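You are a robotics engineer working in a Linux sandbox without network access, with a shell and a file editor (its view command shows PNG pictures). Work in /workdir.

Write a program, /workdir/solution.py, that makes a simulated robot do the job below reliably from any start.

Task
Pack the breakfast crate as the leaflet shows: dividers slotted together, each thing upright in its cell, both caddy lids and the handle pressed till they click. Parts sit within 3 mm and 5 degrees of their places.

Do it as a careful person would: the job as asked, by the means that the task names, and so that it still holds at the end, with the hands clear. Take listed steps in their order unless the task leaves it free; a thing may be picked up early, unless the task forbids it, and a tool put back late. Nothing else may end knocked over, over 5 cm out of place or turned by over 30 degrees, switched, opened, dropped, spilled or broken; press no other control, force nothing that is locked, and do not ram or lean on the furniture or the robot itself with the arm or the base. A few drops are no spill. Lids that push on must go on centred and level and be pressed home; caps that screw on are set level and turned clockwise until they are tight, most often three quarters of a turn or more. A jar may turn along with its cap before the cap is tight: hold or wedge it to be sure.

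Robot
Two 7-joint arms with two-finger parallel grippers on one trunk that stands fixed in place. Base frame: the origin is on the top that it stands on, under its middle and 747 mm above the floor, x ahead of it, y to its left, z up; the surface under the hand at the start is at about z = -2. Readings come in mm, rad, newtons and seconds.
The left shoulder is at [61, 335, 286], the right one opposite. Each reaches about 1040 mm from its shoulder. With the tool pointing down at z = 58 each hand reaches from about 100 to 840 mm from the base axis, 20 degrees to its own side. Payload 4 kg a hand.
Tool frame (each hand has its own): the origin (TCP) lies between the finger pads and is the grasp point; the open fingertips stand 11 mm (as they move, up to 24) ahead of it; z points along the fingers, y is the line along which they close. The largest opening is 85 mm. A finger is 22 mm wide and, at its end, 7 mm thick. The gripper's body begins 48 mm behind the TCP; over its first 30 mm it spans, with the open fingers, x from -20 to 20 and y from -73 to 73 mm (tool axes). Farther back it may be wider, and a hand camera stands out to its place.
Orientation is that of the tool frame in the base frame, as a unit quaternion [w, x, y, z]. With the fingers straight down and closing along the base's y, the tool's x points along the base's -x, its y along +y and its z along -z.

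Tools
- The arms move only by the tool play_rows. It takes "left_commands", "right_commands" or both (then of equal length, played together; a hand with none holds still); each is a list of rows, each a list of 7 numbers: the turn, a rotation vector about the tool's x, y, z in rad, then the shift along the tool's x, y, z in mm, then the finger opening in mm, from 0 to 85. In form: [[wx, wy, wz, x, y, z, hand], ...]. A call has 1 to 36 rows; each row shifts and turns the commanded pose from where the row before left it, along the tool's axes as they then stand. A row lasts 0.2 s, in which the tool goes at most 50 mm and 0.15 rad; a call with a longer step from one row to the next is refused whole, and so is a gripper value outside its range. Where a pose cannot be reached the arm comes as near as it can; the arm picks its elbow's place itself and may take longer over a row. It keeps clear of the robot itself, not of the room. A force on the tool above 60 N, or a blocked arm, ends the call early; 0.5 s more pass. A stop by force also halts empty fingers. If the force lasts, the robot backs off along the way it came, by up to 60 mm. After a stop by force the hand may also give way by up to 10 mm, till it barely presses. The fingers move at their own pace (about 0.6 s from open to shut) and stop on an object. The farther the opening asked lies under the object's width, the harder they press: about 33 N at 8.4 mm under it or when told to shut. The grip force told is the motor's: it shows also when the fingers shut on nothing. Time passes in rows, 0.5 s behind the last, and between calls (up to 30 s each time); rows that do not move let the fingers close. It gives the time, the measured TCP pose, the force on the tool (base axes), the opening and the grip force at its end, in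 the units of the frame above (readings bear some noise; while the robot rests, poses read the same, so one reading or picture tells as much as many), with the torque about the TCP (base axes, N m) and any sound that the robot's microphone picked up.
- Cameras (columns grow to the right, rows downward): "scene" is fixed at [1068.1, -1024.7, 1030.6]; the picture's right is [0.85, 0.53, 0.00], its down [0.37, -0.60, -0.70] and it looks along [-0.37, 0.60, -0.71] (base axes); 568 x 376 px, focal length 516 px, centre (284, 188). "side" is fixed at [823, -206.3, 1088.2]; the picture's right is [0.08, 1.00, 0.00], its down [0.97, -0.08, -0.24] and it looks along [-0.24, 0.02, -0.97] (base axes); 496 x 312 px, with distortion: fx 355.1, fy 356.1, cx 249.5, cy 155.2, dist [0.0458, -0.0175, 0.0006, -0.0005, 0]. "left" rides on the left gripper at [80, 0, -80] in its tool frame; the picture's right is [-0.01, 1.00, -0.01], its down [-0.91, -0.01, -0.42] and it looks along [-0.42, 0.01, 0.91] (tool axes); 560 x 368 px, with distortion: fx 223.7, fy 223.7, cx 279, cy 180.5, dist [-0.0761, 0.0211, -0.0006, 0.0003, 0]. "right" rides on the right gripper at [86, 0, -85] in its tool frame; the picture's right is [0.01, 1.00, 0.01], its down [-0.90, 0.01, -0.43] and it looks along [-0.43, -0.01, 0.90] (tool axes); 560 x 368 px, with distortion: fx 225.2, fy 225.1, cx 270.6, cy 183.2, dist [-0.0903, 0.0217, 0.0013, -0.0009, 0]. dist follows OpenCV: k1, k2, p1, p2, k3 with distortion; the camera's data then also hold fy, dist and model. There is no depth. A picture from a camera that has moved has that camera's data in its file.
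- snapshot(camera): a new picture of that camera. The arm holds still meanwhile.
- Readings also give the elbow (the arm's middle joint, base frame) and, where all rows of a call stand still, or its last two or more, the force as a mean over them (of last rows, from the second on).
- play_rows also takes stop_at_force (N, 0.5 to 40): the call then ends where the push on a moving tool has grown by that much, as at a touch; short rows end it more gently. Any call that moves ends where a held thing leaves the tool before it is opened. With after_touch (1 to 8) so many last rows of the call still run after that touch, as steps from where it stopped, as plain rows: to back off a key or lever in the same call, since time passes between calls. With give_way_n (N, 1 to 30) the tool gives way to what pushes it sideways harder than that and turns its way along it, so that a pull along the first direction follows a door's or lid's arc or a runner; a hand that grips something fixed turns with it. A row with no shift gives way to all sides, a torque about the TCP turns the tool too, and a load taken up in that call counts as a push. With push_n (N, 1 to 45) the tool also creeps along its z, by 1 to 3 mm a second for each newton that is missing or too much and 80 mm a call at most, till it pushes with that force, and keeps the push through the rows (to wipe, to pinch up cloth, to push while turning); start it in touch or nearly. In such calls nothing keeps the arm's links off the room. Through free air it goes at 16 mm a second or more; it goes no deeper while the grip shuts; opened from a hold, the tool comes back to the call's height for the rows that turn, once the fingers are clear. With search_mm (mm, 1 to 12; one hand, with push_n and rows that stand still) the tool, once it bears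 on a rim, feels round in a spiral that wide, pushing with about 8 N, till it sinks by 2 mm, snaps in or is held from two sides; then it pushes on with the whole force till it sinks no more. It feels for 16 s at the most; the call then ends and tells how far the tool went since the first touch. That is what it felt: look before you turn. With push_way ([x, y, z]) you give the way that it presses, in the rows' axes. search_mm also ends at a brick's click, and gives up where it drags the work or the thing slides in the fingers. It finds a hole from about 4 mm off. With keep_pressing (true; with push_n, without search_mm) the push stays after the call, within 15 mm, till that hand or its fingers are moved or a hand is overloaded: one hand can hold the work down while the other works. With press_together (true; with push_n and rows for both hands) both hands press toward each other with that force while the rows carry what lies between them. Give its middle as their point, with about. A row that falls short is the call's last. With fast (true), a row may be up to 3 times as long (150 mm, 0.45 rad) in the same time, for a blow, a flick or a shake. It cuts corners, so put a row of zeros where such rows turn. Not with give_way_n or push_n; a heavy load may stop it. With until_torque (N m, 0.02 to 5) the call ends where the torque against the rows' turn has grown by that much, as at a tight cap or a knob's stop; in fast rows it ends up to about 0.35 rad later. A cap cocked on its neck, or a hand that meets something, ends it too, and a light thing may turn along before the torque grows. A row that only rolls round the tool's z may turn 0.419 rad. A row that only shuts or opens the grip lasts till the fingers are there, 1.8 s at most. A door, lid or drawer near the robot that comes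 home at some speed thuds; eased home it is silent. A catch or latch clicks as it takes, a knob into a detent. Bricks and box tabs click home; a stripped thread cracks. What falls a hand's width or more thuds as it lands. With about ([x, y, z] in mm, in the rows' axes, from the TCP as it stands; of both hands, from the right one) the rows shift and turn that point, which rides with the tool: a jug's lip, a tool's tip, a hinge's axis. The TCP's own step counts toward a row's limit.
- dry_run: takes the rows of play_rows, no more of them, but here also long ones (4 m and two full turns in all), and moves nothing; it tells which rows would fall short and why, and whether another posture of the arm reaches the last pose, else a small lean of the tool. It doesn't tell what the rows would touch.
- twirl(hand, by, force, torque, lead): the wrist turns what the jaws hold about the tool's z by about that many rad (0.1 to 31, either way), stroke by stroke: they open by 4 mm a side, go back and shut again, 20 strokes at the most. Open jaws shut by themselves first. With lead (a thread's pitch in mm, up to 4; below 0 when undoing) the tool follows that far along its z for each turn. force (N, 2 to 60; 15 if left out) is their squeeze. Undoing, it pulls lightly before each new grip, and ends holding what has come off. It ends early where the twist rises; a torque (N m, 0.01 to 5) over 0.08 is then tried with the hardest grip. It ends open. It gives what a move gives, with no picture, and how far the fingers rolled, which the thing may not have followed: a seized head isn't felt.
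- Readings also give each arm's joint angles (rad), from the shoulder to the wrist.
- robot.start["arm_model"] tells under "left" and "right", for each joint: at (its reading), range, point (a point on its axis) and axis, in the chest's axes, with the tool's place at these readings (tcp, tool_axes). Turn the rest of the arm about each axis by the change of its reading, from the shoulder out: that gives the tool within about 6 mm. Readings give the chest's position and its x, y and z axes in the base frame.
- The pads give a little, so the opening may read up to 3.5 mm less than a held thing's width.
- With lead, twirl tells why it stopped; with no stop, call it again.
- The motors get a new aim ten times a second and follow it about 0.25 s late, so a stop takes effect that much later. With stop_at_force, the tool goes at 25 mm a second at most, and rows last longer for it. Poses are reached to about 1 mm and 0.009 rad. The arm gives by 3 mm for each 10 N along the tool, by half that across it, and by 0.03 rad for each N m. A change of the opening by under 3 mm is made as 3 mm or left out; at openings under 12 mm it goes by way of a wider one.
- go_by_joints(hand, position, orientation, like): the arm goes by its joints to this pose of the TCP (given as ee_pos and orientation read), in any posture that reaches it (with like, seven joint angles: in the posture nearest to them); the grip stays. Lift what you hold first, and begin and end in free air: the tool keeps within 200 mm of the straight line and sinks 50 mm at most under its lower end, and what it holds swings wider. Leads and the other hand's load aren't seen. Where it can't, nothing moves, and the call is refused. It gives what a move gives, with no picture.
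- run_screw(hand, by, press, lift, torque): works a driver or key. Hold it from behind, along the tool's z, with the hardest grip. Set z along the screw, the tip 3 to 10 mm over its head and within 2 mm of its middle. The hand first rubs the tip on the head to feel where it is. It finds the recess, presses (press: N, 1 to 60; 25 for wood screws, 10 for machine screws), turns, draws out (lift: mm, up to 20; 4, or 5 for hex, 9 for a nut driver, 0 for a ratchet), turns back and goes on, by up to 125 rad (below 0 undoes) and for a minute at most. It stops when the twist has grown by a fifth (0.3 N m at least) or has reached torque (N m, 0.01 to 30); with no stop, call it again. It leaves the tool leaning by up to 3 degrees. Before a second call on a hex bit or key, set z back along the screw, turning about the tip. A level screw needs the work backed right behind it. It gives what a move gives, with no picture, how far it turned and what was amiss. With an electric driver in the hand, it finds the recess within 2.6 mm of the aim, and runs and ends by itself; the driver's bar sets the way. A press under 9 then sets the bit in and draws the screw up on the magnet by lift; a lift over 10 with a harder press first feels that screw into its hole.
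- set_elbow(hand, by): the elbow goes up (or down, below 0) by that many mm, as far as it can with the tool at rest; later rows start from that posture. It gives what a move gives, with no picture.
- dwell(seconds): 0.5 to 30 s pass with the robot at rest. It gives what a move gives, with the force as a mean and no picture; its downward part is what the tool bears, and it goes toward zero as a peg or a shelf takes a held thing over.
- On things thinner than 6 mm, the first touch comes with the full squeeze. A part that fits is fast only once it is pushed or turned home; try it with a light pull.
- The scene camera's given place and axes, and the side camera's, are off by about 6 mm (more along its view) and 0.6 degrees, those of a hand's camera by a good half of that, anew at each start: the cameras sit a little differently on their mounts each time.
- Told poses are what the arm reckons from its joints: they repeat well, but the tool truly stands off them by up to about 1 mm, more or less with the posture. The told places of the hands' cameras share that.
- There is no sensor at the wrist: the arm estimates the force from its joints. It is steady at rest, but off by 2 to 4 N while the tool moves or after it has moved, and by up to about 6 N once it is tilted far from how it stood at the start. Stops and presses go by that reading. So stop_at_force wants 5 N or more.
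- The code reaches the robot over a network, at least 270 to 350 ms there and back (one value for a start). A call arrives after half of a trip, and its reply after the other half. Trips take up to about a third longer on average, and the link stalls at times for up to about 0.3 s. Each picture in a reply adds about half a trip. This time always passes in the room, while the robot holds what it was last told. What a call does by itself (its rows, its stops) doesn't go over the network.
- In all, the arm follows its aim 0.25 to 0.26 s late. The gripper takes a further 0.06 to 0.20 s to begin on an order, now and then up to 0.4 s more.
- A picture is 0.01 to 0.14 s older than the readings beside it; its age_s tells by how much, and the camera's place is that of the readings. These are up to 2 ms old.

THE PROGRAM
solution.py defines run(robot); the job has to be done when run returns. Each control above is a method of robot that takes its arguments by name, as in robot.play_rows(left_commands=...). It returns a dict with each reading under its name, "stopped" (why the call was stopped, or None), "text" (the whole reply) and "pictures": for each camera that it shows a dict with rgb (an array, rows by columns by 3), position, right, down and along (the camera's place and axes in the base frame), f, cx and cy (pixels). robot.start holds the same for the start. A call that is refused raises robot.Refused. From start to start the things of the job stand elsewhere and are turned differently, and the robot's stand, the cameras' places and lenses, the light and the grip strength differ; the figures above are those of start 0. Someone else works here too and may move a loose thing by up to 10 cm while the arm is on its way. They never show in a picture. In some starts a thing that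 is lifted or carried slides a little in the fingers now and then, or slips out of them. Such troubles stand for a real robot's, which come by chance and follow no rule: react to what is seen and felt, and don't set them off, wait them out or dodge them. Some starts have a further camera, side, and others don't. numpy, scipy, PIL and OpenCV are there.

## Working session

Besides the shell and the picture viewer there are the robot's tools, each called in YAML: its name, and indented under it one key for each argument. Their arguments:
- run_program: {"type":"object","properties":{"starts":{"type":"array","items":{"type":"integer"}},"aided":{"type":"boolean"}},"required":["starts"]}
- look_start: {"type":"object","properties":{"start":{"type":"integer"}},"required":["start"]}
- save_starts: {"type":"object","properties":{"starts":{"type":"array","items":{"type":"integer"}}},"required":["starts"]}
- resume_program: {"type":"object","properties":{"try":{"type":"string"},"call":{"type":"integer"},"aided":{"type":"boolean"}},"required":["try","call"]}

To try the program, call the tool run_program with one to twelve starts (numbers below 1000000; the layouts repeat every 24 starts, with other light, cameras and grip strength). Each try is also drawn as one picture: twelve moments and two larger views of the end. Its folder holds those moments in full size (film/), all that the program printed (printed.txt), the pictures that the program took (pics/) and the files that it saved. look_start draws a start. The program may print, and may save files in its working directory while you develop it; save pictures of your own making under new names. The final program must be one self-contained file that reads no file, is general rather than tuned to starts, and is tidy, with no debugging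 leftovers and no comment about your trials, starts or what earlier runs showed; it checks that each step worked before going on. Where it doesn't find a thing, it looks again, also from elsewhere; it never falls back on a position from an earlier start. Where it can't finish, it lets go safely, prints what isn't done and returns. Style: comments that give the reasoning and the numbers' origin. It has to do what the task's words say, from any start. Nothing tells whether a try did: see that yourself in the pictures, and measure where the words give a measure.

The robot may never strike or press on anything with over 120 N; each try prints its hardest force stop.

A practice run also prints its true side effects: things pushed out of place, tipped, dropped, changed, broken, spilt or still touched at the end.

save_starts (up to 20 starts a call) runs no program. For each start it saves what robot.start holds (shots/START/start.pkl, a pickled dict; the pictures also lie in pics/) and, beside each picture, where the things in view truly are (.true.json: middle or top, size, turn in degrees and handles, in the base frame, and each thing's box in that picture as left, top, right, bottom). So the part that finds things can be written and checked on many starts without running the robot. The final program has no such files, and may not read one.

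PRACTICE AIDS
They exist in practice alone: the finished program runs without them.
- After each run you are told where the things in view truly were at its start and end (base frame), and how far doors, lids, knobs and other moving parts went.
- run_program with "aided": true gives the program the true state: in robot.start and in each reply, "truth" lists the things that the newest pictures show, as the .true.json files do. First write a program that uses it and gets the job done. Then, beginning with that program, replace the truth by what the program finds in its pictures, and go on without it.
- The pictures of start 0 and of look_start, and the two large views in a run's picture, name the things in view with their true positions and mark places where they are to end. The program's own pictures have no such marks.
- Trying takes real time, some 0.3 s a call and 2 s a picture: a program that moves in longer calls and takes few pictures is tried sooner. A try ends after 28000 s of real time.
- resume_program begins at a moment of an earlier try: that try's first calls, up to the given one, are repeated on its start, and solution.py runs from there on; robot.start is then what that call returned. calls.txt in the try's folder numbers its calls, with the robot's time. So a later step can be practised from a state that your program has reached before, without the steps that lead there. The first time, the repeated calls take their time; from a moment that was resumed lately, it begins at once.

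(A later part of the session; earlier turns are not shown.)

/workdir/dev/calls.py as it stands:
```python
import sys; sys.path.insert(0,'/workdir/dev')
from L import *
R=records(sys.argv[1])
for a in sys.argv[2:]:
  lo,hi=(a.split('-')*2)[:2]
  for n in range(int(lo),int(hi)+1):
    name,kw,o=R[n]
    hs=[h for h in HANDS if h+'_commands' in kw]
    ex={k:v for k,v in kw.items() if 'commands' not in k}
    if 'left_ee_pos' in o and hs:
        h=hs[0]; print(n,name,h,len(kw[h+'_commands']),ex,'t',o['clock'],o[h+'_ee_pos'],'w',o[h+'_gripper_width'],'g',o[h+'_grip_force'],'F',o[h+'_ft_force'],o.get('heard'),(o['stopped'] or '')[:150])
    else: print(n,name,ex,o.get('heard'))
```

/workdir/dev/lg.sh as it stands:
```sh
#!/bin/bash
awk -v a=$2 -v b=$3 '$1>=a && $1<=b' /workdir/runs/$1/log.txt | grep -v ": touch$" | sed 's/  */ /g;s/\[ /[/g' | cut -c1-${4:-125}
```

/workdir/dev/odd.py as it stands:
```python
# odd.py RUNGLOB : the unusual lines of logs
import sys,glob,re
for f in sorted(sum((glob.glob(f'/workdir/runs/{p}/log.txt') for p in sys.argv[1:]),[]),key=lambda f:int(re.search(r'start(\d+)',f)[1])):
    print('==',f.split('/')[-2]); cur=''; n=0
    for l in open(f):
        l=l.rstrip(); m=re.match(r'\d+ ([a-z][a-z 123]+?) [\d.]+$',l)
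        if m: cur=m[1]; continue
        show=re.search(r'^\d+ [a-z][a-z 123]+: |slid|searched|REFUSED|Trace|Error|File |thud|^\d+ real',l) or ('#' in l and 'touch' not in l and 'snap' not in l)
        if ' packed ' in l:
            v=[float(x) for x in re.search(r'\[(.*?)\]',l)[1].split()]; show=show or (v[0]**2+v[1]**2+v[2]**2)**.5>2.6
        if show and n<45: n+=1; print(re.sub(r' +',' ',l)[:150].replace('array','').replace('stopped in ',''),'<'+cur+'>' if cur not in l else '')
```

run_program:
  starts: [115,120,121,122,123,124,125,126]

```text
start 115: the program ran to its end; ended at 1088 s after 672 calls; force stops 0; side effects: none; picture: runs/018_start115/film.png
truly, at the start (base frame, mm): long divider middle [564.0, 358.0, 23.0], turned -6.0 degrees; long divider middle [568.0, 392.0, 23.0], turned -6.0 degrees; short divider middle [554.0, 255.0, 23.0], turned -6.0 degrees; short divider middle [557.0, 274.0, 23.0], turned -5.0 degrees; short divider middle [561.0, 323.0, 23.0], turned -6.0 degrees; milk bottle middle [452.0, -361.0, 49.0], turned -93.0 degrees; orange juice bottle middle [485.0, -127.0, 58.0], turned -67.0 degrees; berry juice bottle middle [324.0, -32.0, 29.0], turned -101.0 degrees; water bottle middle [529.0, -237.0, 58.0], turned -97.0 degrees; tea caddy middle [581.0, -384.0, 13.0], turned -1.0 degrees; muesli tube middle [273.0, -186.0, 14.0], turned -95.0 degrees; biscuit tube middle [446.0, -180.0, 47.0], turned -77.0 degrees; coffee caddy middle [636.0, -31.0, 39.0], turned 124.0 degrees; jam jar middle [479.0, -279.0, 33.0], turned -14.0 degrees; salt shaker middle [649.0, -214.0, 37.0], turned -96.0 degrees; pepper shaker middle [593.0, -123.0, 37.0], turned -65.0 degrees
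truly, at the end (base frame, mm): long divider middle [474.0, 75.0, 29.0], turned -96.0 degrees; long divider middle [533.0, 69.0, 29.0], turned -96.0 degrees; short divider middle [504.0, 72.0, 29.0], turned -6.0 degrees; short divider middle [510.0, 131.0, 29.0], turned -6.0 degrees; short divider middle [497.0, 13.0, 29.0], turned -6.0 degrees; milk bottle middle [434.0, -11.0, 63.0], turned -139.0 degrees; orange juice bottle middle [441.0, 49.0, 63.0], turned -142.0 degrees; berry juice bottle middle [447.0, 108.0, 63.0], turned -65.0 degrees; water bottle middle [453.0, 167.0, 63.0], turned -153.0 degrees; tea caddy middle [494.0, -17.0, 45.0], turned 9.0 degrees; muesli tube middle [500.0, 43.0, 52.0], turned 12.0 degrees; biscuit tube middle [507.0, 102.0, 52.0], turned -143.0 degrees; coffee caddy middle [513.0, 160.0, 45.0], turned -153.0 degrees; jam jar middle [552.0, -22.0, 39.0], turned -70.0 degrees; salt shaker middle [559.0, 38.0, 43.0], turned -153.0 degrees; pepper shaker middle [566.0, 96.0, 43.0], turned 39.0 degrees
undone []

start 120: the program ran to its end; ended at 1053 s after 644 calls; force stops 0; side effects: none; picture: runs/018_start120/film.png
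truly, at the start (base frame, mm): long divider middle [570.0, 157.0, 29.0], turned -10.0 degrees; long divider middle [576.0, 191.0, 29.0], turned -10.0 degrees; short divider middle [552.0, 54.0, 29.0], turned -10.0 degrees; short divider middle [558.0, 88.0, 29.0], turned 171.0 degrees; short divider middle [564.0, 122.0, 29.0], turned -10.0 degrees; milk bottle middle [365.0, -495.0, 64.0], turned -130.0 degrees; orange juice bottle middle [419.0, -554.0, 55.0], turned 150.0 degrees; berry juice bottle middle [298.0, -108.0, 41.0], turned -101.0 degrees; water bottle middle [510.0, -299.0, 64.0], turned -157.0 degrees; tea caddy middle [390.0, -318.0, 45.0], turned 125.0 degrees; muesli tube middle [488.0, -391.0, 53.0], turned 110.0 degrees; biscuit tube middle [570.0, -409.0, 53.0], turned -65.0 degrees; coffee caddy middle [634.0, -320.0, 45.0], turned 170.0 degrees; jam jar middle [420.0, -392.0, 39.0], turned 179.0 degrees; salt shaker middle [280.0, -476.0, 34.0], turned 83.0 degrees; pepper shaker middle [404.0, -452.0, 43.0], turned -162.0 degrees
truly, at the end (base frame, mm): long divider middle [460.0, -118.0, 35.0], turned -100.0 degrees; long divider middle [520.0, -128.0, 35.0], turned -100.0 degrees; short divider middle [500.0, -64.0, 35.0], turned -10.0 degrees; short divider middle [479.0, -182.0, 35.0], turned 170.0 degrees; short divider middle [490.0, -123.0, 35.0], turned -10.0 degrees; milk bottle middle [413.0, -202.0, 69.0], turned -151.0 degrees; orange juice bottle middle [426.0, -143.0, 69.0], turned 130.0 degrees; berry juice bottle middle [437.0, -84.0, 69.0], turned 5.0 degrees; water bottle middle [446.0, -24.0, 69.0], turned 154.0 degrees; tea caddy middle [474.0, -210.0, 51.0], turned 75.0 degrees; muesli tube middle [485.0,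 -154.0, 58.0], turned 60.0 degrees; biscuit tube middle [495.0, -93.0, 58.0], turned -95.0 degrees; coffee caddy middle [505.0, -33.0, 51.0], turned 110.0 degrees; jam jar middle [532.0, -223.0, 45.0], turned 97.0 degrees; salt shaker middle [544.0, -162.0, 49.0], turned 63.0 degrees; pepper shaker middle [553.0, -104.0, 49.0], turned 168.0 degrees
undone []

start 121: the program ran to its end; ended at 1126 s after 691 calls; force stops 0; side effects: none; picture: runs/018_start121/film.png
truly, at the start (base frame, mm): long divider middle [507.0, 281.0, 22.0], turned 2.0 degrees; long divider middle [530.0, 303.0, 22.0], turned 4.0 degrees; short divider middle [540.0, 166.0, 22.0], turned 4.0 degrees; short divider middle [541.0, 212.0, 22.0], turned 3.0 degrees; short divider middle [535.0, 249.0, 22.0], turned 2.0 degrees; milk bottle middle [340.0, -390.0, 12.0], turned 95.0 degrees; orange juice bottle middle [542.0, -409.0, 56.0], turned -104.0 degrees; berry juice bottle middle [435.0, -197.0, 56.0], turned 21.0 degrees; water bottle middle [465.0, -461.0, 48.0], turned -93.0 degrees; tea caddy middle [644.0, -435.0, 30.0], turned 53.0 degrees; muesli tube middle [667.0, 8.0, 45.0], turned 158.0 degrees; biscuit tube middle [477.0, -269.0, 45.0], turned -112.0 degrees; coffee caddy middle [402.0, -297.0, 30.0], turned 110.0 degrees; jam jar middle [537.0, -263.0, 32.0], turned 103.0 degrees; salt shaker middle [639.0, -258.0, 36.0], turned 112.0 degrees; pepper shaker middle [721.0, -388.0, 36.0], turned -49.0 degrees
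truly, at the end (base frame, mm): long divider middle [553.0, -21.0, 28.0], turned -86.0 degrees; long divider middle [494.0, -25.0, 28.0], turned -86.0 degrees; short divider middle [519.0, 37.0, 28.0], turned 4.0 degrees; short divider middle [523.0, -23.0, 28.0], turned 4.0 degrees; short divider middle [527.0, -83.0, 28.0], turned 4.0 degrees; milk bottle middle [471.0, -115.0, 62.0], turned -57.0 degrees; orange juice bottle middle [466.0, -56.0, 62.0], turned -120.0 degrees; berry juice bottle middle [463.0, 3.0, 62.0], turned -24.0 degrees; water bottle middle [458.0, 62.0, 62.0], turned -109.0 degrees; tea caddy middle [530.0, -112.0, 44.0], turned 29.0 degrees; muesli tube middle [525.0, -52.0, 51.0], turned -89.0 degrees; biscuit tube middle [521.0, 7.0, 51.0], turned -168.0 degrees; coffee caddy middle [518.0, 66.0, 44.0], turned 64.0 degrees; jam jar middle [588.0, -107.0, 38.0], turned 57.0 degrees; salt shaker middle [585.0, -48.0, 41.0], turned 67.0 degrees; pepper shaker middle [581.0, 13.0, 41.0], turned -75.0 degrees
undone []

start 122: the program ran to its end; ended at 1253 s after 765 calls; force stops 0; side effects: none; picture: runs/018_start122/film.png
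truly, at the start (base frame, mm): long divider middle [600.0, 228.0, 24.0], turned -12.0 degrees; long divider middle [627.0, 241.0, 24.0], turned -13.0 degrees; short divider middle [580.0, 128.0, 24.0], turned -12.0 degrees; short divider middle [586.0, 162.0, 24.0], turned -12.0 degrees; short divider middle [593.0, 195.0, 24.0], turned -12.0 degrees; milk bottle middle [455.0, -307.0, 58.0], turned 149.0 degrees; orange juice bottle middle [598.0, -499.0, 50.0], turned -169.0 degrees; berry juice bottle middle [338.0, -177.0, 50.0], turned 180.0 degrees; water bottle middle [403.0, -449.0, 50.0], turned 64.0 degrees; tea caddy middle [452.0, -213.0, 40.0], turned -3.0 degrees; muesli tube middle [370.0, -270.0, 47.0], turned -123.0 degrees; biscuit tube middle [631.0, -193.0, 47.0], turned -115.0 degrees; coffee caddy middle [518.0, -314.0, 40.0], turned 172.0 degrees; jam jar middle [480.0, -478.0, 26.0], turned -36.0 degrees; salt shaker middle [349.0, -338.0, 38.0], turned 174.0 degrees; pepper shaker middle [565.0, -256.0, 38.0], turned 26.0 degrees
truly, at the end (base frame, mm): long divider middle [486.0, -34.0, 30.0], turned -102.0 degrees; long divider middle [543.0, -46.0, 30.0], turned -102.0 degrees; short divider middle [515.0, -41.0, 30.0], turned -12.0 degrees; short divider middle [527.0, 17.0, 30.0], turned -12.0 degrees; short divider middle [503.0, -98.0, 30.0], turned -12.0 degrees; milk bottle middle [439.0, -115.0, 64.0], turned 97.0 degrees; orange juice bottle middle [450.0, -58.0, 64.0], turned 160.0 degrees; berry juice bottle middle [463.0, 0.0, 64.0], turned 98.0 degrees; water bottle middle [475.0, 57.0, 64.0], turned 32.0 degrees; tea caddy middle [498.0, -127.0, 46.0], turned -70.0 degrees; muesli tube middle [508.0, -69.0, 53.0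], turned 175.0 degrees; biscuit tube middle [521.0, -11.0, 53.0], turned 174.0 degrees; coffee caddy middle [530.0, 45.0, 46.0], turned 120.0 degrees; jam jar middle [554.0, -138.0, 40.0], turned -58.0 degrees; salt shaker middle [566.0, -82.0, 44.0], turned 122.0 degrees; pepper shaker middle [578.0, -24.0, 44.0], turned 104.0 degrees
undone []

start 123: the program ran to its end; ended at 1291 s after 764 calls; force stops 0; side effects: bc honey on the floor; picture: runs/018_start123/film.png
truly, at the start (base frame, mm): long divider middle [464.0, 420.0, 24.0], turned 13.0 degrees; long divider middle [456.0, 454.0, 24.0], turned 13.0 degrees; short divider middle [488.0, 316.0, 24.0], turned 13.0 degrees; short divider middle [480.0, 350.0, 24.0], turned 13.0 degrees; short divider middle [472.0, 385.0, 24.0], turned 13.0 degrees; milk bottle middle [461.0, -239.0, 60.0], turned 158.0 degrees; orange juice bottle middle [557.0, -273.0, 60.0], turned -56.0 degrees; berry juice bottle middle [610.0, -153.0, 60.0], turned -55.0 degrees; water bottle middle [710.0, -101.0, 60.0], turned 140.0 degrees; tea caddy middle [625.0, -69.0, 41.0], turned -31.0 degrees; muesli tube middle [493.0, -329.0, 40.0], turned -49.0 degrees; biscuit tube middle [570.0, -206.0, 48.0], turned -155.0 degrees; coffee caddy middle [534.0, -124.0, 41.0], turned 63.0 degrees; jam jar middle [722.0, -163.0, 35.0], turned -5.0 degrees; salt shaker middle [424.0, -176.0, 30.0], turned 178.0 degrees; pepper shaker middle [717.0, -301.0, 13.0], turned -172.0 degrees
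truly, at the end (base frame, mm): long divider middle [469.0, 117.0, 30.0], turned -77.0 degrees; long divider middle [529.0, 131.0, 30.0], turned -77.0 degrees; short divider middle [500.0, 124.0, 30.0], turned 12.0 degrees; short divider middle [487.0, 184.0, 30.0], turned 13.0 degrees; short divider middle [513.0, 64.0, 30.0], turned 13.0 degrees; milk bottle middle [460.0, 20.0, 66.0], turned 121.0 degrees; orange juice bottle middle [447.0, 82.0, 66.0], turned -83.0 degrees; berry juice bottle middle [432.0, 141.0, 66.0], turned -92.0 degrees; water bottle middle [418.0, 200.0, 66.0], turned 113.0 degrees; tea caddy middle [518.0, 35.0, 47.0], turned -85.0 degrees; muesli tube middle [507.0, 94.0, 54.0], turned -77.0 degrees; biscuit tube middle [492.0, 153.0, 54.0], turned 168.0 degrees; coffee caddy middle [479.0, 214.0, 47.0], turned 26.0 degrees; jam jar middle [580.0, 48.0, 41.0], turned -100.0 degrees; salt shaker middle [567.0, 107.0, 45.0], turned -81.0 degrees; pepper shaker middle [551.0, 167.0, 45.0], turned 132.0 degrees
undone ['honey', 'handle']

start 124: the program ran to its end; ended at 1080 s after 654 calls; force stops 0; side effects: none; picture: runs/018_start124/film.png
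truly, at the start (base frame, mm): long divider middle [511.0, 410.0, 31.0], turned 6.0 degrees; long divider middle [500.0, 462.0, 31.0], turned 0.0 degrees; short divider middle [516.0, 286.0, 31.0], turned -2.0 degrees; short divider middle [518.0, 340.0, 31.0], turned 6.0 degrees; short divider middle [515.0, 375.0, 31.0], turned 6.0 degrees; milk bottle middle [427.0, -100.0, 67.0], turned 146.0 degrees; orange juice bottle middle [501.0, -74.0, 67.0], turned -157.0 degrees; berry juice bottle middle [345.0, -13.0, 32.0], turned 142.0 degrees; water bottle middle [487.0, -326.0, 58.0], turned 175.0 degrees; tea caddy middle [454.0, -153.0, 48.0], turned 2.0 degrees; muesli tube middle [613.0, -264.0, 56.0], turned 72.0 degrees; biscuit tube middle [712.0, -225.0, 56.0], turned 137.0 degrees; coffee caddy middle [530.0, -214.0, 48.0], turned 158.0 degrees; jam jar middle [700.0, 1.0, 42.0], turned 108.0 degrees; salt shaker middle [453.0, -235.0, 46.0], turned 155.0 degrees; pepper shaker middle [690.0, -136.0, 46.0], turned -175.0 degrees
truly, at the end (base frame, mm): long divider middle [481.0, 112.0, 37.0], turned -85.0 degrees; long divider middle [542.0, 117.0, 37.0], turned -84.0 degrees; short divider middle [512.0, 115.0, 37.0], turned 5.0 degrees; short divider middle [505.0, 175.0, 37.0], turned 5.0 degrees; short divider middle [517.0, 54.0, 37.0], turned 5.0 degrees; milk bottle middle [459.0, 18.0, 73.0], turned 81.0 degrees; orange juice bottle middle [453.0, 78.0, 73.0], turned 138.0 degrees; berry juice bottle middle [447.0, 139.0, 73.0], turned -38.0 degrees; water bottle middle [442.0, 201.0, 73.0], turned 170.0 degrees; tea caddy middle [522.0, 23.0, 54.0], turned -65.0 degrees; muesli tube middle [515.0, 83.0, 61.0], turned 37.0 degrees;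 biscuit tube middle [509.0, 145.0, 61.0], turned 102.0 degrees; coffee caddy middle [502.0, 206.0, 54.0], turned 123.0 degrees; jam jar middle [580.0, 28.0, 48.0], turned -147.0 degrees; salt shaker middle [576.0, 90.0, 52.0], turned 172.0 degrees; pepper shaker middle [570.0, 152.0, 52.0], turned 180.0 degrees
undone []

start 125: the program ran to its end; ended at 1460 s after 877 calls; force stops 0; side effects: none; picture: runs/018_start125/film.png
truly, at the start (base frame, mm): long divider middle [745.0, 268.0, 23.0], turned -42.0 degrees; long divider middle [767.0, 293.0, 23.0], turned -42.0 degrees; short divider middle [677.0, 207.0, 23.0], turned -43.0 degrees; short divider middle [699.0, 217.0, 23.0], turned -42.0 degrees; short divider middle [722.0, 243.0, 23.0], turned -42.0 degrees; milk bottle middle [245.0, -138.0, 57.0], turned 145.0 degrees; orange juice bottle middle [381.0, -165.0, 57.0], turned 123.0 degrees; berry juice bottle middle [603.0, -47.0, 57.0], turned 62.0 degrees; water bottle middle [157.0, -229.0, 14.0], turned -46.0 degrees; tea caddy middle [368.0, -112.0, 39.0], turned -178.0 degrees; muesli tube middle [450.0, -237.0, 46.0], turned -20.0 degrees; biscuit tube middle [406.0, -270.0, 46.0], turned -50.0 degrees; coffee caddy middle [534.0, -142.0, 39.0], turned -27.0 degrees; jam jar middle [378.0, -54.0, 33.0], turned 162.0 degrees; salt shaker middle [360.0, 97.0, 28.0], turned 91.0 degrees; pepper shaker middle [357.0, 3.0, 37.0], turned -147.0 degrees
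truly, at the end (base frame, mm): long divider middle [511.0, 90.0, 29.0], turned -132.0 degrees; long divider middle [555.0, 50.0, 29.0], turned -132.0 degrees; short divider middle [533.0, 70.0, 29.0], turned -42.0 degrees; short divider middle [573.0, 113.0, 29.0], turned -42.0 degrees; short divider middle [493.0, 26.0, 29.0], turned -42.0 degrees; milk bottle middle [430.0, 45.0, 63.0], turned -167.0 degrees; orange juice bottle middle [469.0, 88.0, 63.0], turned -169.0 degrees; berry juice bottle middle [509.0, 131.0, 63.0], turned 129.0 degrees; water bottle middle [548.0, 175.0, 63.0], turned 24.0 degrees; tea caddy middle [475.0, 5.0, 45.0], turned -123.0 degrees; muesli tube middle [513.0, 49.0, 52.0], turned 68.0 degrees; biscuit tube middle [552.0, 92.0, 52.0], turned 29.0 degrees; coffee caddy middle [592.0, 135.0, 45.0], turned 31.0 degrees; jam jar middle [518.0, -36.0, 39.0], turned -160.0 degrees; salt shaker middle [558.0, 10.0, 42.0], turned 98.0 degrees; pepper shaker middle [597.0, 52.0, 42.0], turned -120.0 degrees
undone ['handle']

start 126: the program ran to its end; ended at 1025 s after 621 calls; force stops 0; side effects: none; picture: runs/018_start126/film.png
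truly, at the start (base frame, mm): long divider middle [450.0, 360.0, 22.0], turned 15.0 degrees; long divider middle [441.0, 392.0, 22.0], turned 15.0 degrees; short divider middle [475.0, 261.0, 22.0], turned 15.0 degrees; short divider middle [467.0, 294.0, 22.0], turned 15.0 degrees; short divider middle [458.0, 327.0, 22.0], turned 15.0 degrees; milk bottle middle [456.0, -329.0, 47.0], turned -116.0 degrees; orange juice bottle middle [651.0, 28.0, 56.0], turned -21.0 degrees; berry juice bottle middle [613.0, -80.0, 56.0], turned 143.0 degrees; water bottle middle [381.0, -48.0, 47.0], turned -87.0 degrees; tea caddy middle [469.0, -101.0, 38.0], turned -128.0 degrees; muesli tube middle [422.0, -224.0, 37.0], turned 15.0 degrees; biscuit tube middle [507.0, -276.0, 45.0], turned 144.0 degrees; coffee caddy middle [627.0, -216.0, 38.0], turned -144.0 degrees; jam jar middle [719.0, -200.0, 32.0], turned 66.0 degrees; salt shaker middle [530.0, -171.0, 36.0], turned 173.0 degrees; pepper shaker middle [783.0, -288.0, 27.0], turned 108.0 degrees
truly, at the end (base frame, mm): long divider middle [523.0, 83.0, 28.0], turned -76.0 degrees; long divider middle [466.0, 69.0, 28.0], turned -76.0 degrees; short divider middle [509.0, 19.0, 28.0], turned 14.0 degrees; short divider middle [480.0, 133.0, 28.0], turned 14.0 degrees; short divider middle [495.0, 76.0, 28.0], turned 14.0 degrees; milk bottle middle [459.0, -22.0, 62.0], turned -142.0 degrees; orange juice bottle middle [444.0, 33.0, 62.0], turned -76.0 degrees; berry juice bottle middle [431.0, 90.0, 62.0], turned 88.0 degrees; water bottle middle [415.0, 147.0, 62.0], turned -153.0 degrees; tea caddy middle [516.0, -8.0, 44.0], turned 169.0 degrees; muesli tube middle [501.0, 47.0, 51.0], turned -30.0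 degrees; biscuit tube middle [487.0, 105.0, 51.0], turned 109.0 degrees; coffee caddy middle [472.0, 161.0, 44.0], turned 169.0 degrees; jam jar middle [573.0, 7.0, 38.0], turned -160.0 degrees; salt shaker middle [559.0, 62.0, 41.0], turned 137.0 degrees; pepper shaker middle [543.0, 120.0, 41.0], turned 112.0 degrees
undone []
```

```bash
cd /workdir/dev; OMP_NUM_THREADS=1 python odd.py '018*' | cut -c1-170 | grep -v "slid 1.[01]"
```

```text
== 018_start115
672 real 1169.1839549541473 1078.8238625526428 <handle>
== 018_start120
409 tea lid: it is hard to get at, and waits 
644 real 1120.7052874565125 1033.2632246017456 <handle>
== 018_start121
234 orange juice: the biscuits isn't where it was 
248 searched biscuits [ 476. -269. 0.] -> (([ 476., -270., 0.]), 0) <berry juice>
320 tea: the tea isn't where it was 
334 searched tea [ 643. -435. -9.] -> (([ 643., -435., -9.]), 0) <muesli>
544 pepper: the pepper isn't where it was 
558 searched pepper [ 720. -389. 0.] -> (([ 721., -389., 0.]), 0) <honey>
620 packed coffee lid [-0.6 3.2 0. ] 0.0 [[0.67, 42.0], [0.72, 41.0], [0.58, 42.0], [0.7, 36.0]] 0.59 <pepper>
626 packed coffee lid [-1.1 2.6 0. ] 0.0 [[0.8, 42.0], [0.64, 43.0]] 0.6 
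691 real 1177.343427181244 1098.240306854248 <handle>
== 018_start122
88 # row 5 (left hand): the held thing left the tool; the commanded pose is now the measured one <long divider 1>
88 long divider 1: it slipped out of the fingers 
105 searched long divider 2 [600. 228. 54.] -> (([600., 229., 3.]), 0) 
113 # row 5 (left hand): the held thing left the tool; the commanded pose is now the measured one <long divider 2>
113 long divider 2: it slipped out of the fingers 
126 searched long divider 2 [598. 229. 45.] -> (([599., 229., 3.]), 0) <long divider 1>
356 # row 5 (right hand): the held thing left the tool; the commanded pose is now the measured one <tea>
356 tea: it slipped out of the fingers 
371 searched tea [ 452. -212. 50.] -> (([ 453., -212., 3.]), 0) <muesli>
591 # row 4 (right hand): the held thing left the tool; the commanded pose is now the measured one <pepper>
591 pepper: it slipped out of the fingers 
606 searched pepper [ 564. -256. 132.] -> (([ 550., -241., 22.]), 91) <honey>
719 handle: it doesn't go in 
765 real 1333.5493071079254 1245.6240255832672 <handle>
== 018_start123
85 load [-0.7 0. -0. ] -8.4 [[0.69, 46.0], [0.79, 85.0]] slid 2.23 <long divider 1>
479 # heard: thud, thud / row 9 (right hand): the held thing left the tool; the commanded pose is now the measured one <jam>
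479 jam: it slipped out of the fingers 
494 searched jam [620. -13. 131.] -> (([654., -21., 23.]), 90) <salt>
494 searched honey [722. -29. 2.] -> False <salt>
615 honey: it isn't in sight 
625 # heard: thud / row 14 (right hand): the held thing left the tool; the commanded pose is now the measured one <jam>
625 jam: it slipped out of the fingers 
638 searched jam [ 616. -126. 185.] -> (([ 593., -113., 24.]), 90) <honey>
698 honey: it isn't in sight 
764 real 1299.9536728858948 1200.7029552459717 <jam>
== 018_start124
654 real 1162.260995388031 1091.7240464687347 <handle>
== 018_start125
101 load [ 1.7 0. -0.3] -8.2 [[0.58, 43.0], [0.71, 91.0]] slid 2.79 <long divider 1>
327 tea: the fingers closed to 0 mm instead of 42 
342 searched tea [ 368. -112. 1.] -> (([271., -89., 1.]), 0) <muesli>
666 packed handle [-0. 0.4 5. ] 0.0 [[0.92, 118.0], [0.66, 179.0]] 0.69 
677 packed handle [-0. 0.3 5. ] 0.0 [[0.92, 115.0], [0.66, 179.0]] 0.7 
688 packed handle [0. 0.4 5. ] 0.0 [[0.93, 112.0], [0.66, 179.0]] 0.7 
696 handle: it doesn't stay in the middle of its place 
701 packed handle [0. 0.3 5. ] 0.0 [[0.91, 118.0], [0.66, 179.0]] 0.69 
711 packed handle [-0. 0.2 5. ] 0.0 [[0.92, 115.0], [0.66, 179.0]] 0.7 
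721 packed handle [-0. 0.2 5. ] 0.0 [[0.91, 115.0], [0.66, 179.0]] 0.69 
729 handle: it doesn't stay in the middle of its place 
732 packed handle [0. 0.4 5. ] 0.0 [[0.93, 112.0], [0.67, 179.0]] 0.69 
743 packed handle [-0. 0.3 5. ] 0.0 [[0.92, 112.0], [0.67, 179.0]] 0.72 
754 packed handle [0. 0.3 5. ] 0.0 [[0.93, 115.0], [0.67, 179.0]] 0.7 
762 handle: it doesn't stay in the middle of its place 
765 packed handle [0. 0.3 5. ] 0.0 [[0.93, 115.0], [0.67, 179.0]] 0.72 
775 packed handle [0. 0.4 5. ] 0.0 [[0.93, 115.0], [0.67, 179.0]] 0.7 
786 packed handle [-0. 0.2 5. ] 0.0 [[0.93, 114.0], [0.67, 179.0]] 0.72 
794 handle: it doesn't stay in the middle of its place 
797 packed handle [0. 0.4 5. ] 0.0 [[0.94, 112.0], [0.67, 179.0]] 0.72 
808 packed handle [-0. 0.4 5. ] 0.0 [[0.93, 112.0], [0.67, 179.0]] 0.71 
819 packed handle [0. 0.4 5. ] 0.0 [[0.92, 112.0], [0.67, 179.0]] 0.7 
827 handle: it doesn't stay in the middle of its place 
830 packed handle [0. 0.2 5. ] 0.0 [[0.93, 112.0], [0.67, 179.0]] 0.71 
841 packed handle [-0. 0.3 5. ] 0.0 [[0.92, 112.0], [0.68, 179.0]] 0.71 
852 packed handle [0. 0.3 5. ] 0.0 [[0.94, 110.0], [0.67, 179.0]] 0.71 
860 handle: it doesn't stay in the middle of its place 
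877 real 1539.3991758823395 1450.0739078521729 <handle>
== 018_start126
448 packed coffee lid [1.8 2.1 0. ] 0.0 [[0.69, 42.0], [0.56, 42.0]] 0.56 
621 real 1073.802381515503 999.7474551200867 <handle>
```

View /workdir/runs/018_start123/film.png

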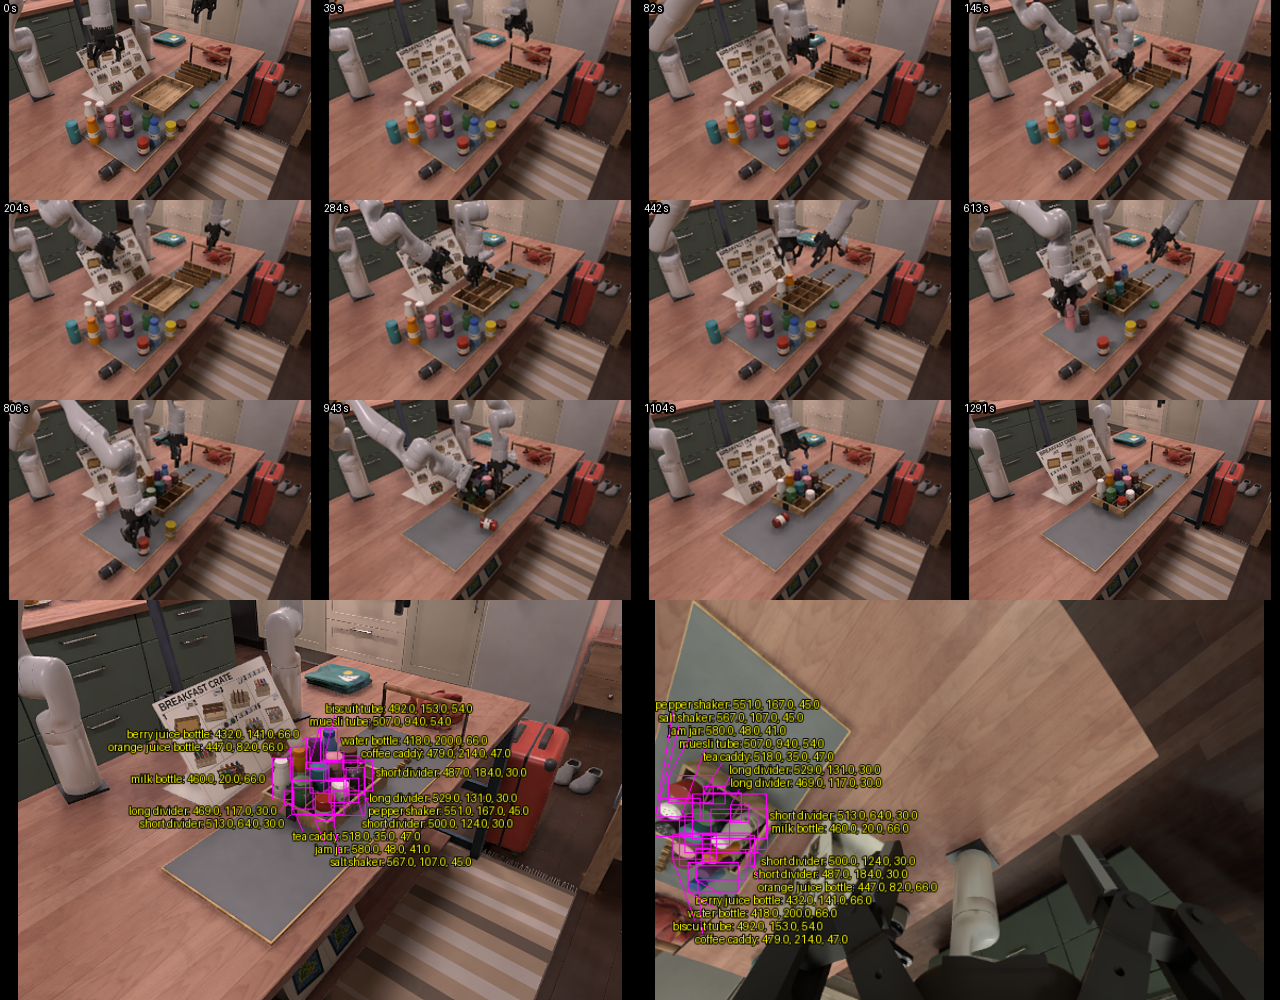

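```bash
cd /workdir/dev; ./lg.sh 018_start123 468 500 170; ./lg.sh 018_start123 612 660 170; echo; OMP_NUM_THREADS=1 python calls.py 018_start123 474-480;  OMP_NUM_THREADS=1 python calls.py 018_start123 620-626; ./lg.sh 018_start125 630 690 170
```

```text
470 look [0.3 0.1 0. ] [0.85 75. ] 0.84
474 grip 42.1 41.8 [-0. 0.1 -0.2] [1.3 -0.7 0.6]
479 # heard: thud, thud / stopped in row 9 (right hand): the held thing left the tool; the commanded pose is now the measured one
479 jam: it slipped out of the fingers
479 salt 819.2
494 weak honey -0.34 [0.07 332. ]
494 searched jam [620. -13. 131.] -> (array([654., -21., 23.]), 90)
494 searched honey [722. -29. 2.] -> False
494 pick salt left -2.0 room 40.0 60 [0. 0. 72.] [423. -175. 66.] [0. 0. -1.]
499 look [-0.4 0.4 0. ] [0.87 88. ] 0.85
615 honey: it isn't in sight
615 jam 1037.4
615 pick jam right -2.2 room 5.4 64 [-8. -3. 18.] [670. -12. 32.] [0.27 0.16 -0.95]
618 look [0.4 -0.2 0. ] [0.72 78. ] 0.73
622 grip 43.2 43.7 [-0.1 1. 0.5] [1.4 0.5 0.7]
623 meet -9.6 [51. -275. 204.] [-0.21 0.78 -0.59] [0.21 -0.78 -0.59] room 13.3
625 # heard: thud / stopped in row 14 (right hand): the held thing left the tool; the commanded pose is now the measured one
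625 jam: it slipped out of the fingers
625 honey 1067.4
638 searched jam [616. -126. 185.] -> (array([593., -113., 24.]), 90)

474 play_rows right 1 {} t 808.1 [717.4, -164.1, 73.6] w 42.1 g 42.9 F [1.3, -0.7, 0.6] None 
475 play_rows right 5 {} t 810.0 [717.4, -163.7, 123.4] w 42.1 g 43.9 F [1.2, -0.5, -0.6] None 
476 dry_run {} None
477 play_rows left 23 {} t 815.9 [625.9, 151.1, 197.6] w 84.9 g 0.0 F [-0.8, -0.4, -2.6] None 
478 dry_run {} None
479 play_rows right 13 {} t 819.2 [614.8, -12.1, 202.5] w 0.0 g 35.2 F [1.8, 0.2, -0.2] thud, thud stopped in row 9 (right hand): the held thing left the tool; the commanded pose is now the measured one
480 dry_run {} None
620 play_rows right 4 {} t 1055.3 [660.7, -16.2, 66.2] w 63.9 g 0.0 F [1.5, -0.8, 1.0] None 
621 play_rows right 12 {'stop_at_force': 9} t 1058.6 [671.1, -12.8, 31.7] w 63.9 g 0.0 F [1.8, 0.8, 0.2] None 
622 play_rows right 1 {} t 1060.6 [671.0, -12.9, 31.7] w 43.2 g 43.7 F [1.4, 0.5, 0.7] None 
623 play_rows right 5 {} t 1062.5 [670.0, -13.0, 81.6] w 43.2 g 43.8 F [1.7, 0.2, 0.2] None 
624 dry_run {} None
625 play_rows right 15 {} t 1067.4 [617.4, -114.3, 201.2] w 0.0 g 35.7 F [1.6, 0.4, 1.5] thud stopped in row 14 (right hand): the held thing left the tool; the commanded pose is now the measured one
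626 dry_run {} None
643 packed milk [0.1 0.6 -0. ] 0.0 [[0.82, 30.0], [0.82, 50.0], [0.9, 23.0], [0.92, 59.0]] 0.84
643 packed orange juice [0.2 -0.1 -0. ] 0.0 [[0.75, 55.0], [0.83, 54.0], [0.82, 62.0], [0.79, 63.0]] 0.76
643 packed berry juice [1.1 -0.7 -0. ] 0.0 [[0.81, 52.0], [0.81, 64.0], [0.74, 61.0], [0.81, 51.0]] 0.74
643 packed water [-0.4 -0.5 -0. ] 0.0 [[0.8, 33.0], [0.92, 60.0], [0.8, 54.0], [0.71, 47.0]] 0.79
643 packed muesli [-0.2 0.7 -0. ] 0.0 [[0.86, 65.0], [0.81, 56.0], [0.8, 70.0], [0.91, 66.0]] 0.82
643 packed biscuits [-0.3 -0. -0. ] 0.0 [[0.95, 64.0], [0.95, 66.0], [0.79, 56.0], [0.79, 55.0]] 0.84
643 packed tea lid [0.9 1. 0. ] 0.0 [[0.56, 37.0], [0.6, 40.0], [0.74, 41.0], [0.77, 40.0]] 0.63
643 packed coffee lid [0.9 -0.4 0. ] 0.0 [[0.72, 42.0], [0.74, 40.0], [0.56, 43.0], [0.68, 40.0]] 0.65
643 packed jam [0.6 -0.1 -0. ] 0.0 [[0.77, 72.0], [0.66, 47.0], [0.8, 64.0], [0.81, 76.0]] 0.73
643 packed salt [-0.2 1.7 -0. ] 0.0 [[0.77, 87.0], [0.79, 75.0], [0.82, 73.0], [0.77, 84.0]] 0.75
643 packed pepper [1.1 -0.1 -0. ] 0.0 [[0.77, 87.0], [0.6, 82.0], [0.77, 73.0], [0.75, 78.0]] 0.7
643 packed honey [-0.4 -0.8 -0. ] 0.0 [[0.82, 81.0], [0.84, 78.0], [0.72, 54.0], [0.76, 57.0]] 0.76
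643 handle 1085.1
643 pick handle left -4.2 room 40.0 45 [-10. 0. 128.] [765. 442. 122.] [0.3 -0.28 -0.91]
646 look [0.8 -0.1 -0. ] [0.75 151. ] 0.73
650 grip 16.8 15.8 [0.2 0.1 -1.1] [-0.4 -1. -1.8]
657 anchor left [1.1 -1.3 0. ] [-1.2 -0. 0. ] [0.72 0.8 ]
657 load [3.1 0.4 3.4] 0.6 [[0.84, 78.0], [0.7, 123.0]] slid 1.09
659 down [0.6 -0.6 3.3] [-2.2 0.5 -3.3]
666 anchor left [-0.6 1. 0. ] [-2.3 1.3 0. ] [0.86 0.78]
666 packed handle [-0. 0.4 5. ] 0.0 [[0.92, 118.0], [0.66, 179.0]] 0.69
671 grip 16.8 15.8 [0.2 -0.8 -1. ] [-2.3 2.7 -1.9]
677 anchor left [0. 0.1 0. ] [-1.6 0.3 0. ] [0.88 0.79]
677 packed handle [-0. 0.3 5. ] 0.0 [[0.92, 115.0], [0.66, 179.0]] 0.7
681 grip 16.8 15.8 [0.1 -0.6 -0.2] [-2.1 2.5 -1.7]
688 anchor left [0.4 0.1 0. ] [-1.4 0.3 0. ] [0.86 0.8 ]
688 packed handle [0. 0.4 5. ] 0.0 [[0.93, 112.0], [0.66, 179.0]] 0.7
```

```bash
cd /workdir; for r in runs/01[478]_*; do echo -n "$r: "; awk '/^[0-9]+ handle [0-9]/{f=1} f' $r/log.txt | grep -E "down|on top|press|heard|packed handle" | sed 's/^[0-9]* *//; s/  */ /g; s/\[\[.*//; s/the force on the tool.*//' | cut -c1-44 | tr '\n' '|' | cut -c1-330; echo; done
```

```text
runs/014_start103: down [-1. 1.1 26.3] [2.6 0.7 3.6]|down [ 0.9 -0.7 26. ] [1. 3.2 3.8]|down [-0.1 1.8 25.9] [2.4 1.6 2.1]|down [-0.1 -0. 7.8] [1.9 0.3 1.9]|down [ 0.6 -0.1 7.7] [0.8 1.3 4.5]|down [0.2 0.2 7.6] [0.6 1.1 3.4]|down [0.4 1. 0.8] [-1. 0.9 8.2]|on top 0.7 [-0.2 2.4 7.1]|# a touch in row 4; it went on from row 10 /|press 15 [-0.2 -0.1 1

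runs/014_start104: 
runs/014_start105: down [-0.9 0.4 0.8] [-0.6 1.8 8.4]|on top 0.7 [-0.4 1.8 7.6]|# a touch in row 4; it went on from row 10 /|press 15 [-0.3 -0.4 15.7] [ 0.3 -0.4 -0.6]|on top -0.0 [-1.7 0.5 7.4]|press 28 [-0.2 0.7 16.2] [ 0.2 1.7 -0.6]|on top -0.1 [-2. 2. 7.]|press 40 [-1.3 0.1 15. ] [-0.6 1.6 -0.1]|on top 0.1 [0.7 1.3 7.4]|packed handle [-0.1 -0.

runs/014_start106: down [-0.2 0.7 26.1] [-1.7 0.1 0.1]|down [ 0.3 -0.3 0.7] [-0.8 -1.1 1.9]|on top 0.7 [-1. 1.3 8.5]|# a touch in row 4; it went on from row 10 /|press 15 [-0.3 0. 15.4] [-0.1 0.8 -0.7]|on top -0.3 [-1.4 0.8 7.6]|press 28 [-0.1 -0.1 15.5] [-0.3 0.2 -1.2]|on top -0.4 [-3.1 0.8 9.3]|press 40 [ 0. 0.3 15.8] [-1.1 0.4 -0.8]|on top -0.2

runs/014_start107: down [0.7 0.3 0.8] [-2.6 1.1 6.2]|on top 1.2 [-1.4 -0.1 7.5]|# a touch in row 4; it went on from row 10 /|press 15 [-0.5 0.2 14.6] [-1.5 0.8 -0.7]|on top -0.1 [-3.1 3.1 5.6]|press 28 [ 0.3 0.2 15.5] [-2.3 0.8 -0.9]|on top -0.0 [-1.3 2.1 7. ]|press 40 [ 0.1 0.1 14.8] [-2.1 0.8 -0.1]|on top -0.2 [-1.1 1.8 6.1]|packed handle [ 0.1 

runs/014_start108: down [0.2 0.5 2.7] [-1.6 -0.1 -0.1]|on top 0.3 [-0.6 0.9 1.7]|# a touch in row 4; it went on from row 10 /|press 15 [-0.4 -0.4 15. ] [-1.1 1.5 -1.5]|on top -1.2 [-2. 0.8 2.2]|press 28 [-0.4 0.7 15.5] [-0.4 1. -1.3]|on top -1.2 [-1.4 2.2 4.2]|press 40 [-0.2 0.3 15.6] [-0.5 0.5 -1.3]|on top -1.1 [-1.2 1.3 4.9]|packed handle [-0.4 

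runs/014_start109: down [-0.1 0.4 1.8] [-0.8 1.4 0.7]|on top 0.6 [-1.6 0.3 4.7]|# a touch in row 4; it went on from row 10 /|press 15 [ 0.1 0.5 15.2] [-0.8 -0.5 0.7]|on top -0.4 [-2.3 0.7 6.5]|press 28 [ 0.5 -0.2 15.8] [-1.4 0.1 -0.6]|on top -0.5 [-1.3 -0.1 7.8]|press 40 [-0.3 0.2 15.1] [-1.1 0.5 -0.4]|on top -0.5 [-1.8 -0.2 6.9]|packed handle [ 0

runs/014_start110: down [ 0.4 0.9 -0. ] [-1.8 -2.2 5.8]|on top 0.7 [-0.6 -2.8 0.1]|# a touch in row 4; it went on from row 10 /|press 15 [-1. -0.1 15.2] [ 0. -0.8 -2.5]|on top -0.6 [-1.2 -2.8 2.5]|press 28 [-0.9 0.1 15.6] [-0.8 -1.3 0.8]|on top -0.3 [-3.2 -1.8 7.4]|press 40 [-0.5 0.5 14.9] [-0.7 -1.7 -0.4]|on top -0.2 [-2.7 -0.9 4.3]|packed handle

runs/017_start111: down [-0.1 0.5 0.3] [-1.3 2.2 6.3]|on top 0.4 [-0.5 0.4 7. ]|# a touch in row 4; it went on from row 10 /|press 15 [-1. 0.2 14.3] [ 0.5 -0.8 -0.3]|on top -0.4 [ 2.5 -0.6 4. ]|packed handle [-0.1 -0.5 -0.7] 0.1 |

runs/017_start112: down [-0. 0.2 0.4] [ 1.4 -0.3 2. ]|on top 1.3 [2. 2. 1.7]|# a touch in row 4; it went on from row 10 /|press 15 [-0.1 0.4 15.1] [ 0.8 1.5 -1.1]|on top -0.2 [1.2 0.9 6. ]|packed handle [ 0.2 -0.4 -0.1] 0.1 |

runs/017_start113: down [0.6 0.9 0.6] [-3.2 0.3 4.9]|on top 1.2 [-1.5 1.8 7.9]|# a touch in row 4; it went on from row 10 /|press 15 [-0.2 0.6 14.6] [ 0.7 -0.3 -0.2]|on top 0.0 [-0.5 -0.1 5.4]|packed handle [ 0.3 -0.7 -0.8] 0.3 |

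runs/017_start114: down [0.2 0.5 0.1] [-3.1 4.4 6.2]|on top 1.0 [-3.3 1.1 7.7]|# a touch in row 4; it went on from row 10 /|press 15 [-0.7 0.2 14.2] [ 0.3 1.7 -0.5]|on top 0.2 [-1.6 0.4 3.4]|packed handle [-0.4 -0.5 -0.1] 0.4 |

runs/017_start115: 
runs/017_start116: down [-0.3 -1.1 0.6] [-2.9 1.4 4.9]|on top 1.4 [-1.4 0.2 6.3]|# a touch in row 4; it went on from row 10 /|press 15 [ 0. 0.2 14.4] [-0.6 -0.1 0.5]|on top 0.2 [-0.5 2.1 3.5]|packed handle [ 0.4 -0.4 0.1] 0.3 |

runs/017_start117: down [-0.3 0.5 0.7] [-0.7 -0.3 6.2]|on top 0.5 [-0.9 0.8 7.4]|# a touch in row 4; it went on from row 10 /|press 15 [ 0. 0.6 14.7] [-1.3 -1.3 1.1]|on top -0.4 [-0.3 0.3 5.4]|packed handle [-0. -0.2 -0.3] 0.0 |

runs/017_start118: down [ 0.2 -0.3 0.9] [ 1.4 -0.5 6.3]|on top 0.9 [-0.5 0.7 7.7]|# a touch in row 4; it went on from row 10 /|press 15 [-0.9 0.1 14.9] [ 0.7 -1. 0. ]|on top 0.0 [0.4 0.5 3.1]|packed handle [-0.5 -0.1 -0.3] 0.4 |

runs/017_start119: down [0.1 1.4 0.4] [-2.4 -1.2 1.8]|on top 0.7 [-2.6 1.2 8.3]|# a touch in row 4; it went on from row 10 /|press 15 [-0.5 0. 14.9] [-1.8 -0.5 0.9]|on top 0.1 [-1.4 0.7 6.7]|packed handle [ 0.2 -0.6 -1.1] 0.2 |

runs/018_start115: down [-0.1 0.2 -0. ] [-2.2 1.1 4.6]|on top 1.5 [-1.4 0.8 1.5]|# a touch in row 4; it went on from row 10 /|press 15 [ 0.1 -0.1 15. ] [-1.1 -0.3 -1.6]|on top 0.5 [-1.2 1.1 3. ]|packed handle [ 0. -0.3 0. ] 0.0 |

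runs/018_start120: down [-0.6 0.6 0.5] [ 0.9 -0.8 5.5]|on top 0.2 [0.3 0.8 5.6]|# a touch in row 4; it went on from row 10 /|press 15 [-0.7 0.4 15.6] [-0.2 0.2 0.2]|on top -0.6 [-1.2 0.3 4.2]|packed handle [-0. -0.8 0. ] 0.0 |

runs/018_start121: down [-0.4 -0. 23.2] [ 1.5 -0.2 -1.7]|down [ 0.1 0.6 -0.3] [ 1.2 -1.1 6.6]|on top 0.6 [-0.3 -1. 9.1]|# a touch in row 4; it went on from row 10 /|press 15 [-0.8 0.7 14.8] [ 0.6 -0.6 0. ]|on top -0.3 [ 1.2 -1.9 5.9]|packed handle [0. 0.4 0. ] 0.0 |

runs/018_start122: down [-0.3 -0.2 25.4] [-1.1 -1.2 0.5]|down [-0.7 0.3 25.1] [ 1.1 -0.3 0.4]|down [ 1.1 1. 25. ] [-0.6 -0.2 0.8]|down [ 0.2 0.2 27. ] [-2.3 -1.2 -1.4]|down [-0. 0.8 26.6] [-1.4 -0.5 -1. ]|down [-0.5 0.9 26.5] [0.2 0.6 2.1]|down [-0.1 1.2 25.9] [-0.2 -0.1 -0.2]|down [-0.4 -0.3 25.9] [-0.4 1.3 -2.2]|down [-0.4 0.4 25.5] [-0.3 0.6 1.

runs/018_start123: 
runs/018_start124: down [-0.3 0.1 0.4] [-0.6 0.7 0.7]|on top 1.1 [-0.7 0.2 7.7]|# a touch in row 4; it went on from row 10 /|press 15 [-0.3 0.2 15.2] [-0.8 -0.8 -0.5]|on top 0.1 [-2.9 2.2 6.1]|packed handle [-0. -0.6 0. ] 0.0 |

runs/018_start125: # heard: snap / stopped in row 14 (left hand|down [ 0.6 -0.6 3.3] [-2.2 0.5 -3.3]|packed handle [-0. 0.4 5. ] 0.0 |packed handle [-0. 0.3 5. ] 0.0 |packed handle [0. 0.4 5. ] 0.0 |packed handle [0. 0.3 5. ] 0.0 |packed handle [-0. 0.2 5. ] 0.0 |packed handle [-0. 0.2 5. ] 0.0 |packed handle [0. 0.4 5. ] 0.0 |packed handle [-0. 0

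runs/018_start126: down [0.3 0.4 1.4] [ 0.4 1.8 -2.1]|on top 1.0 [-1.5 2.3 6.6]|# a touch in row 4; it went on from row 10 /|press 15 [-0.3 0. 15.1] [ 1.2 0.7 -1.2]|on top 0.1 [-0.5 2.4 3.8]|packed handle [-0. 0. 0.] 0.0 |
```

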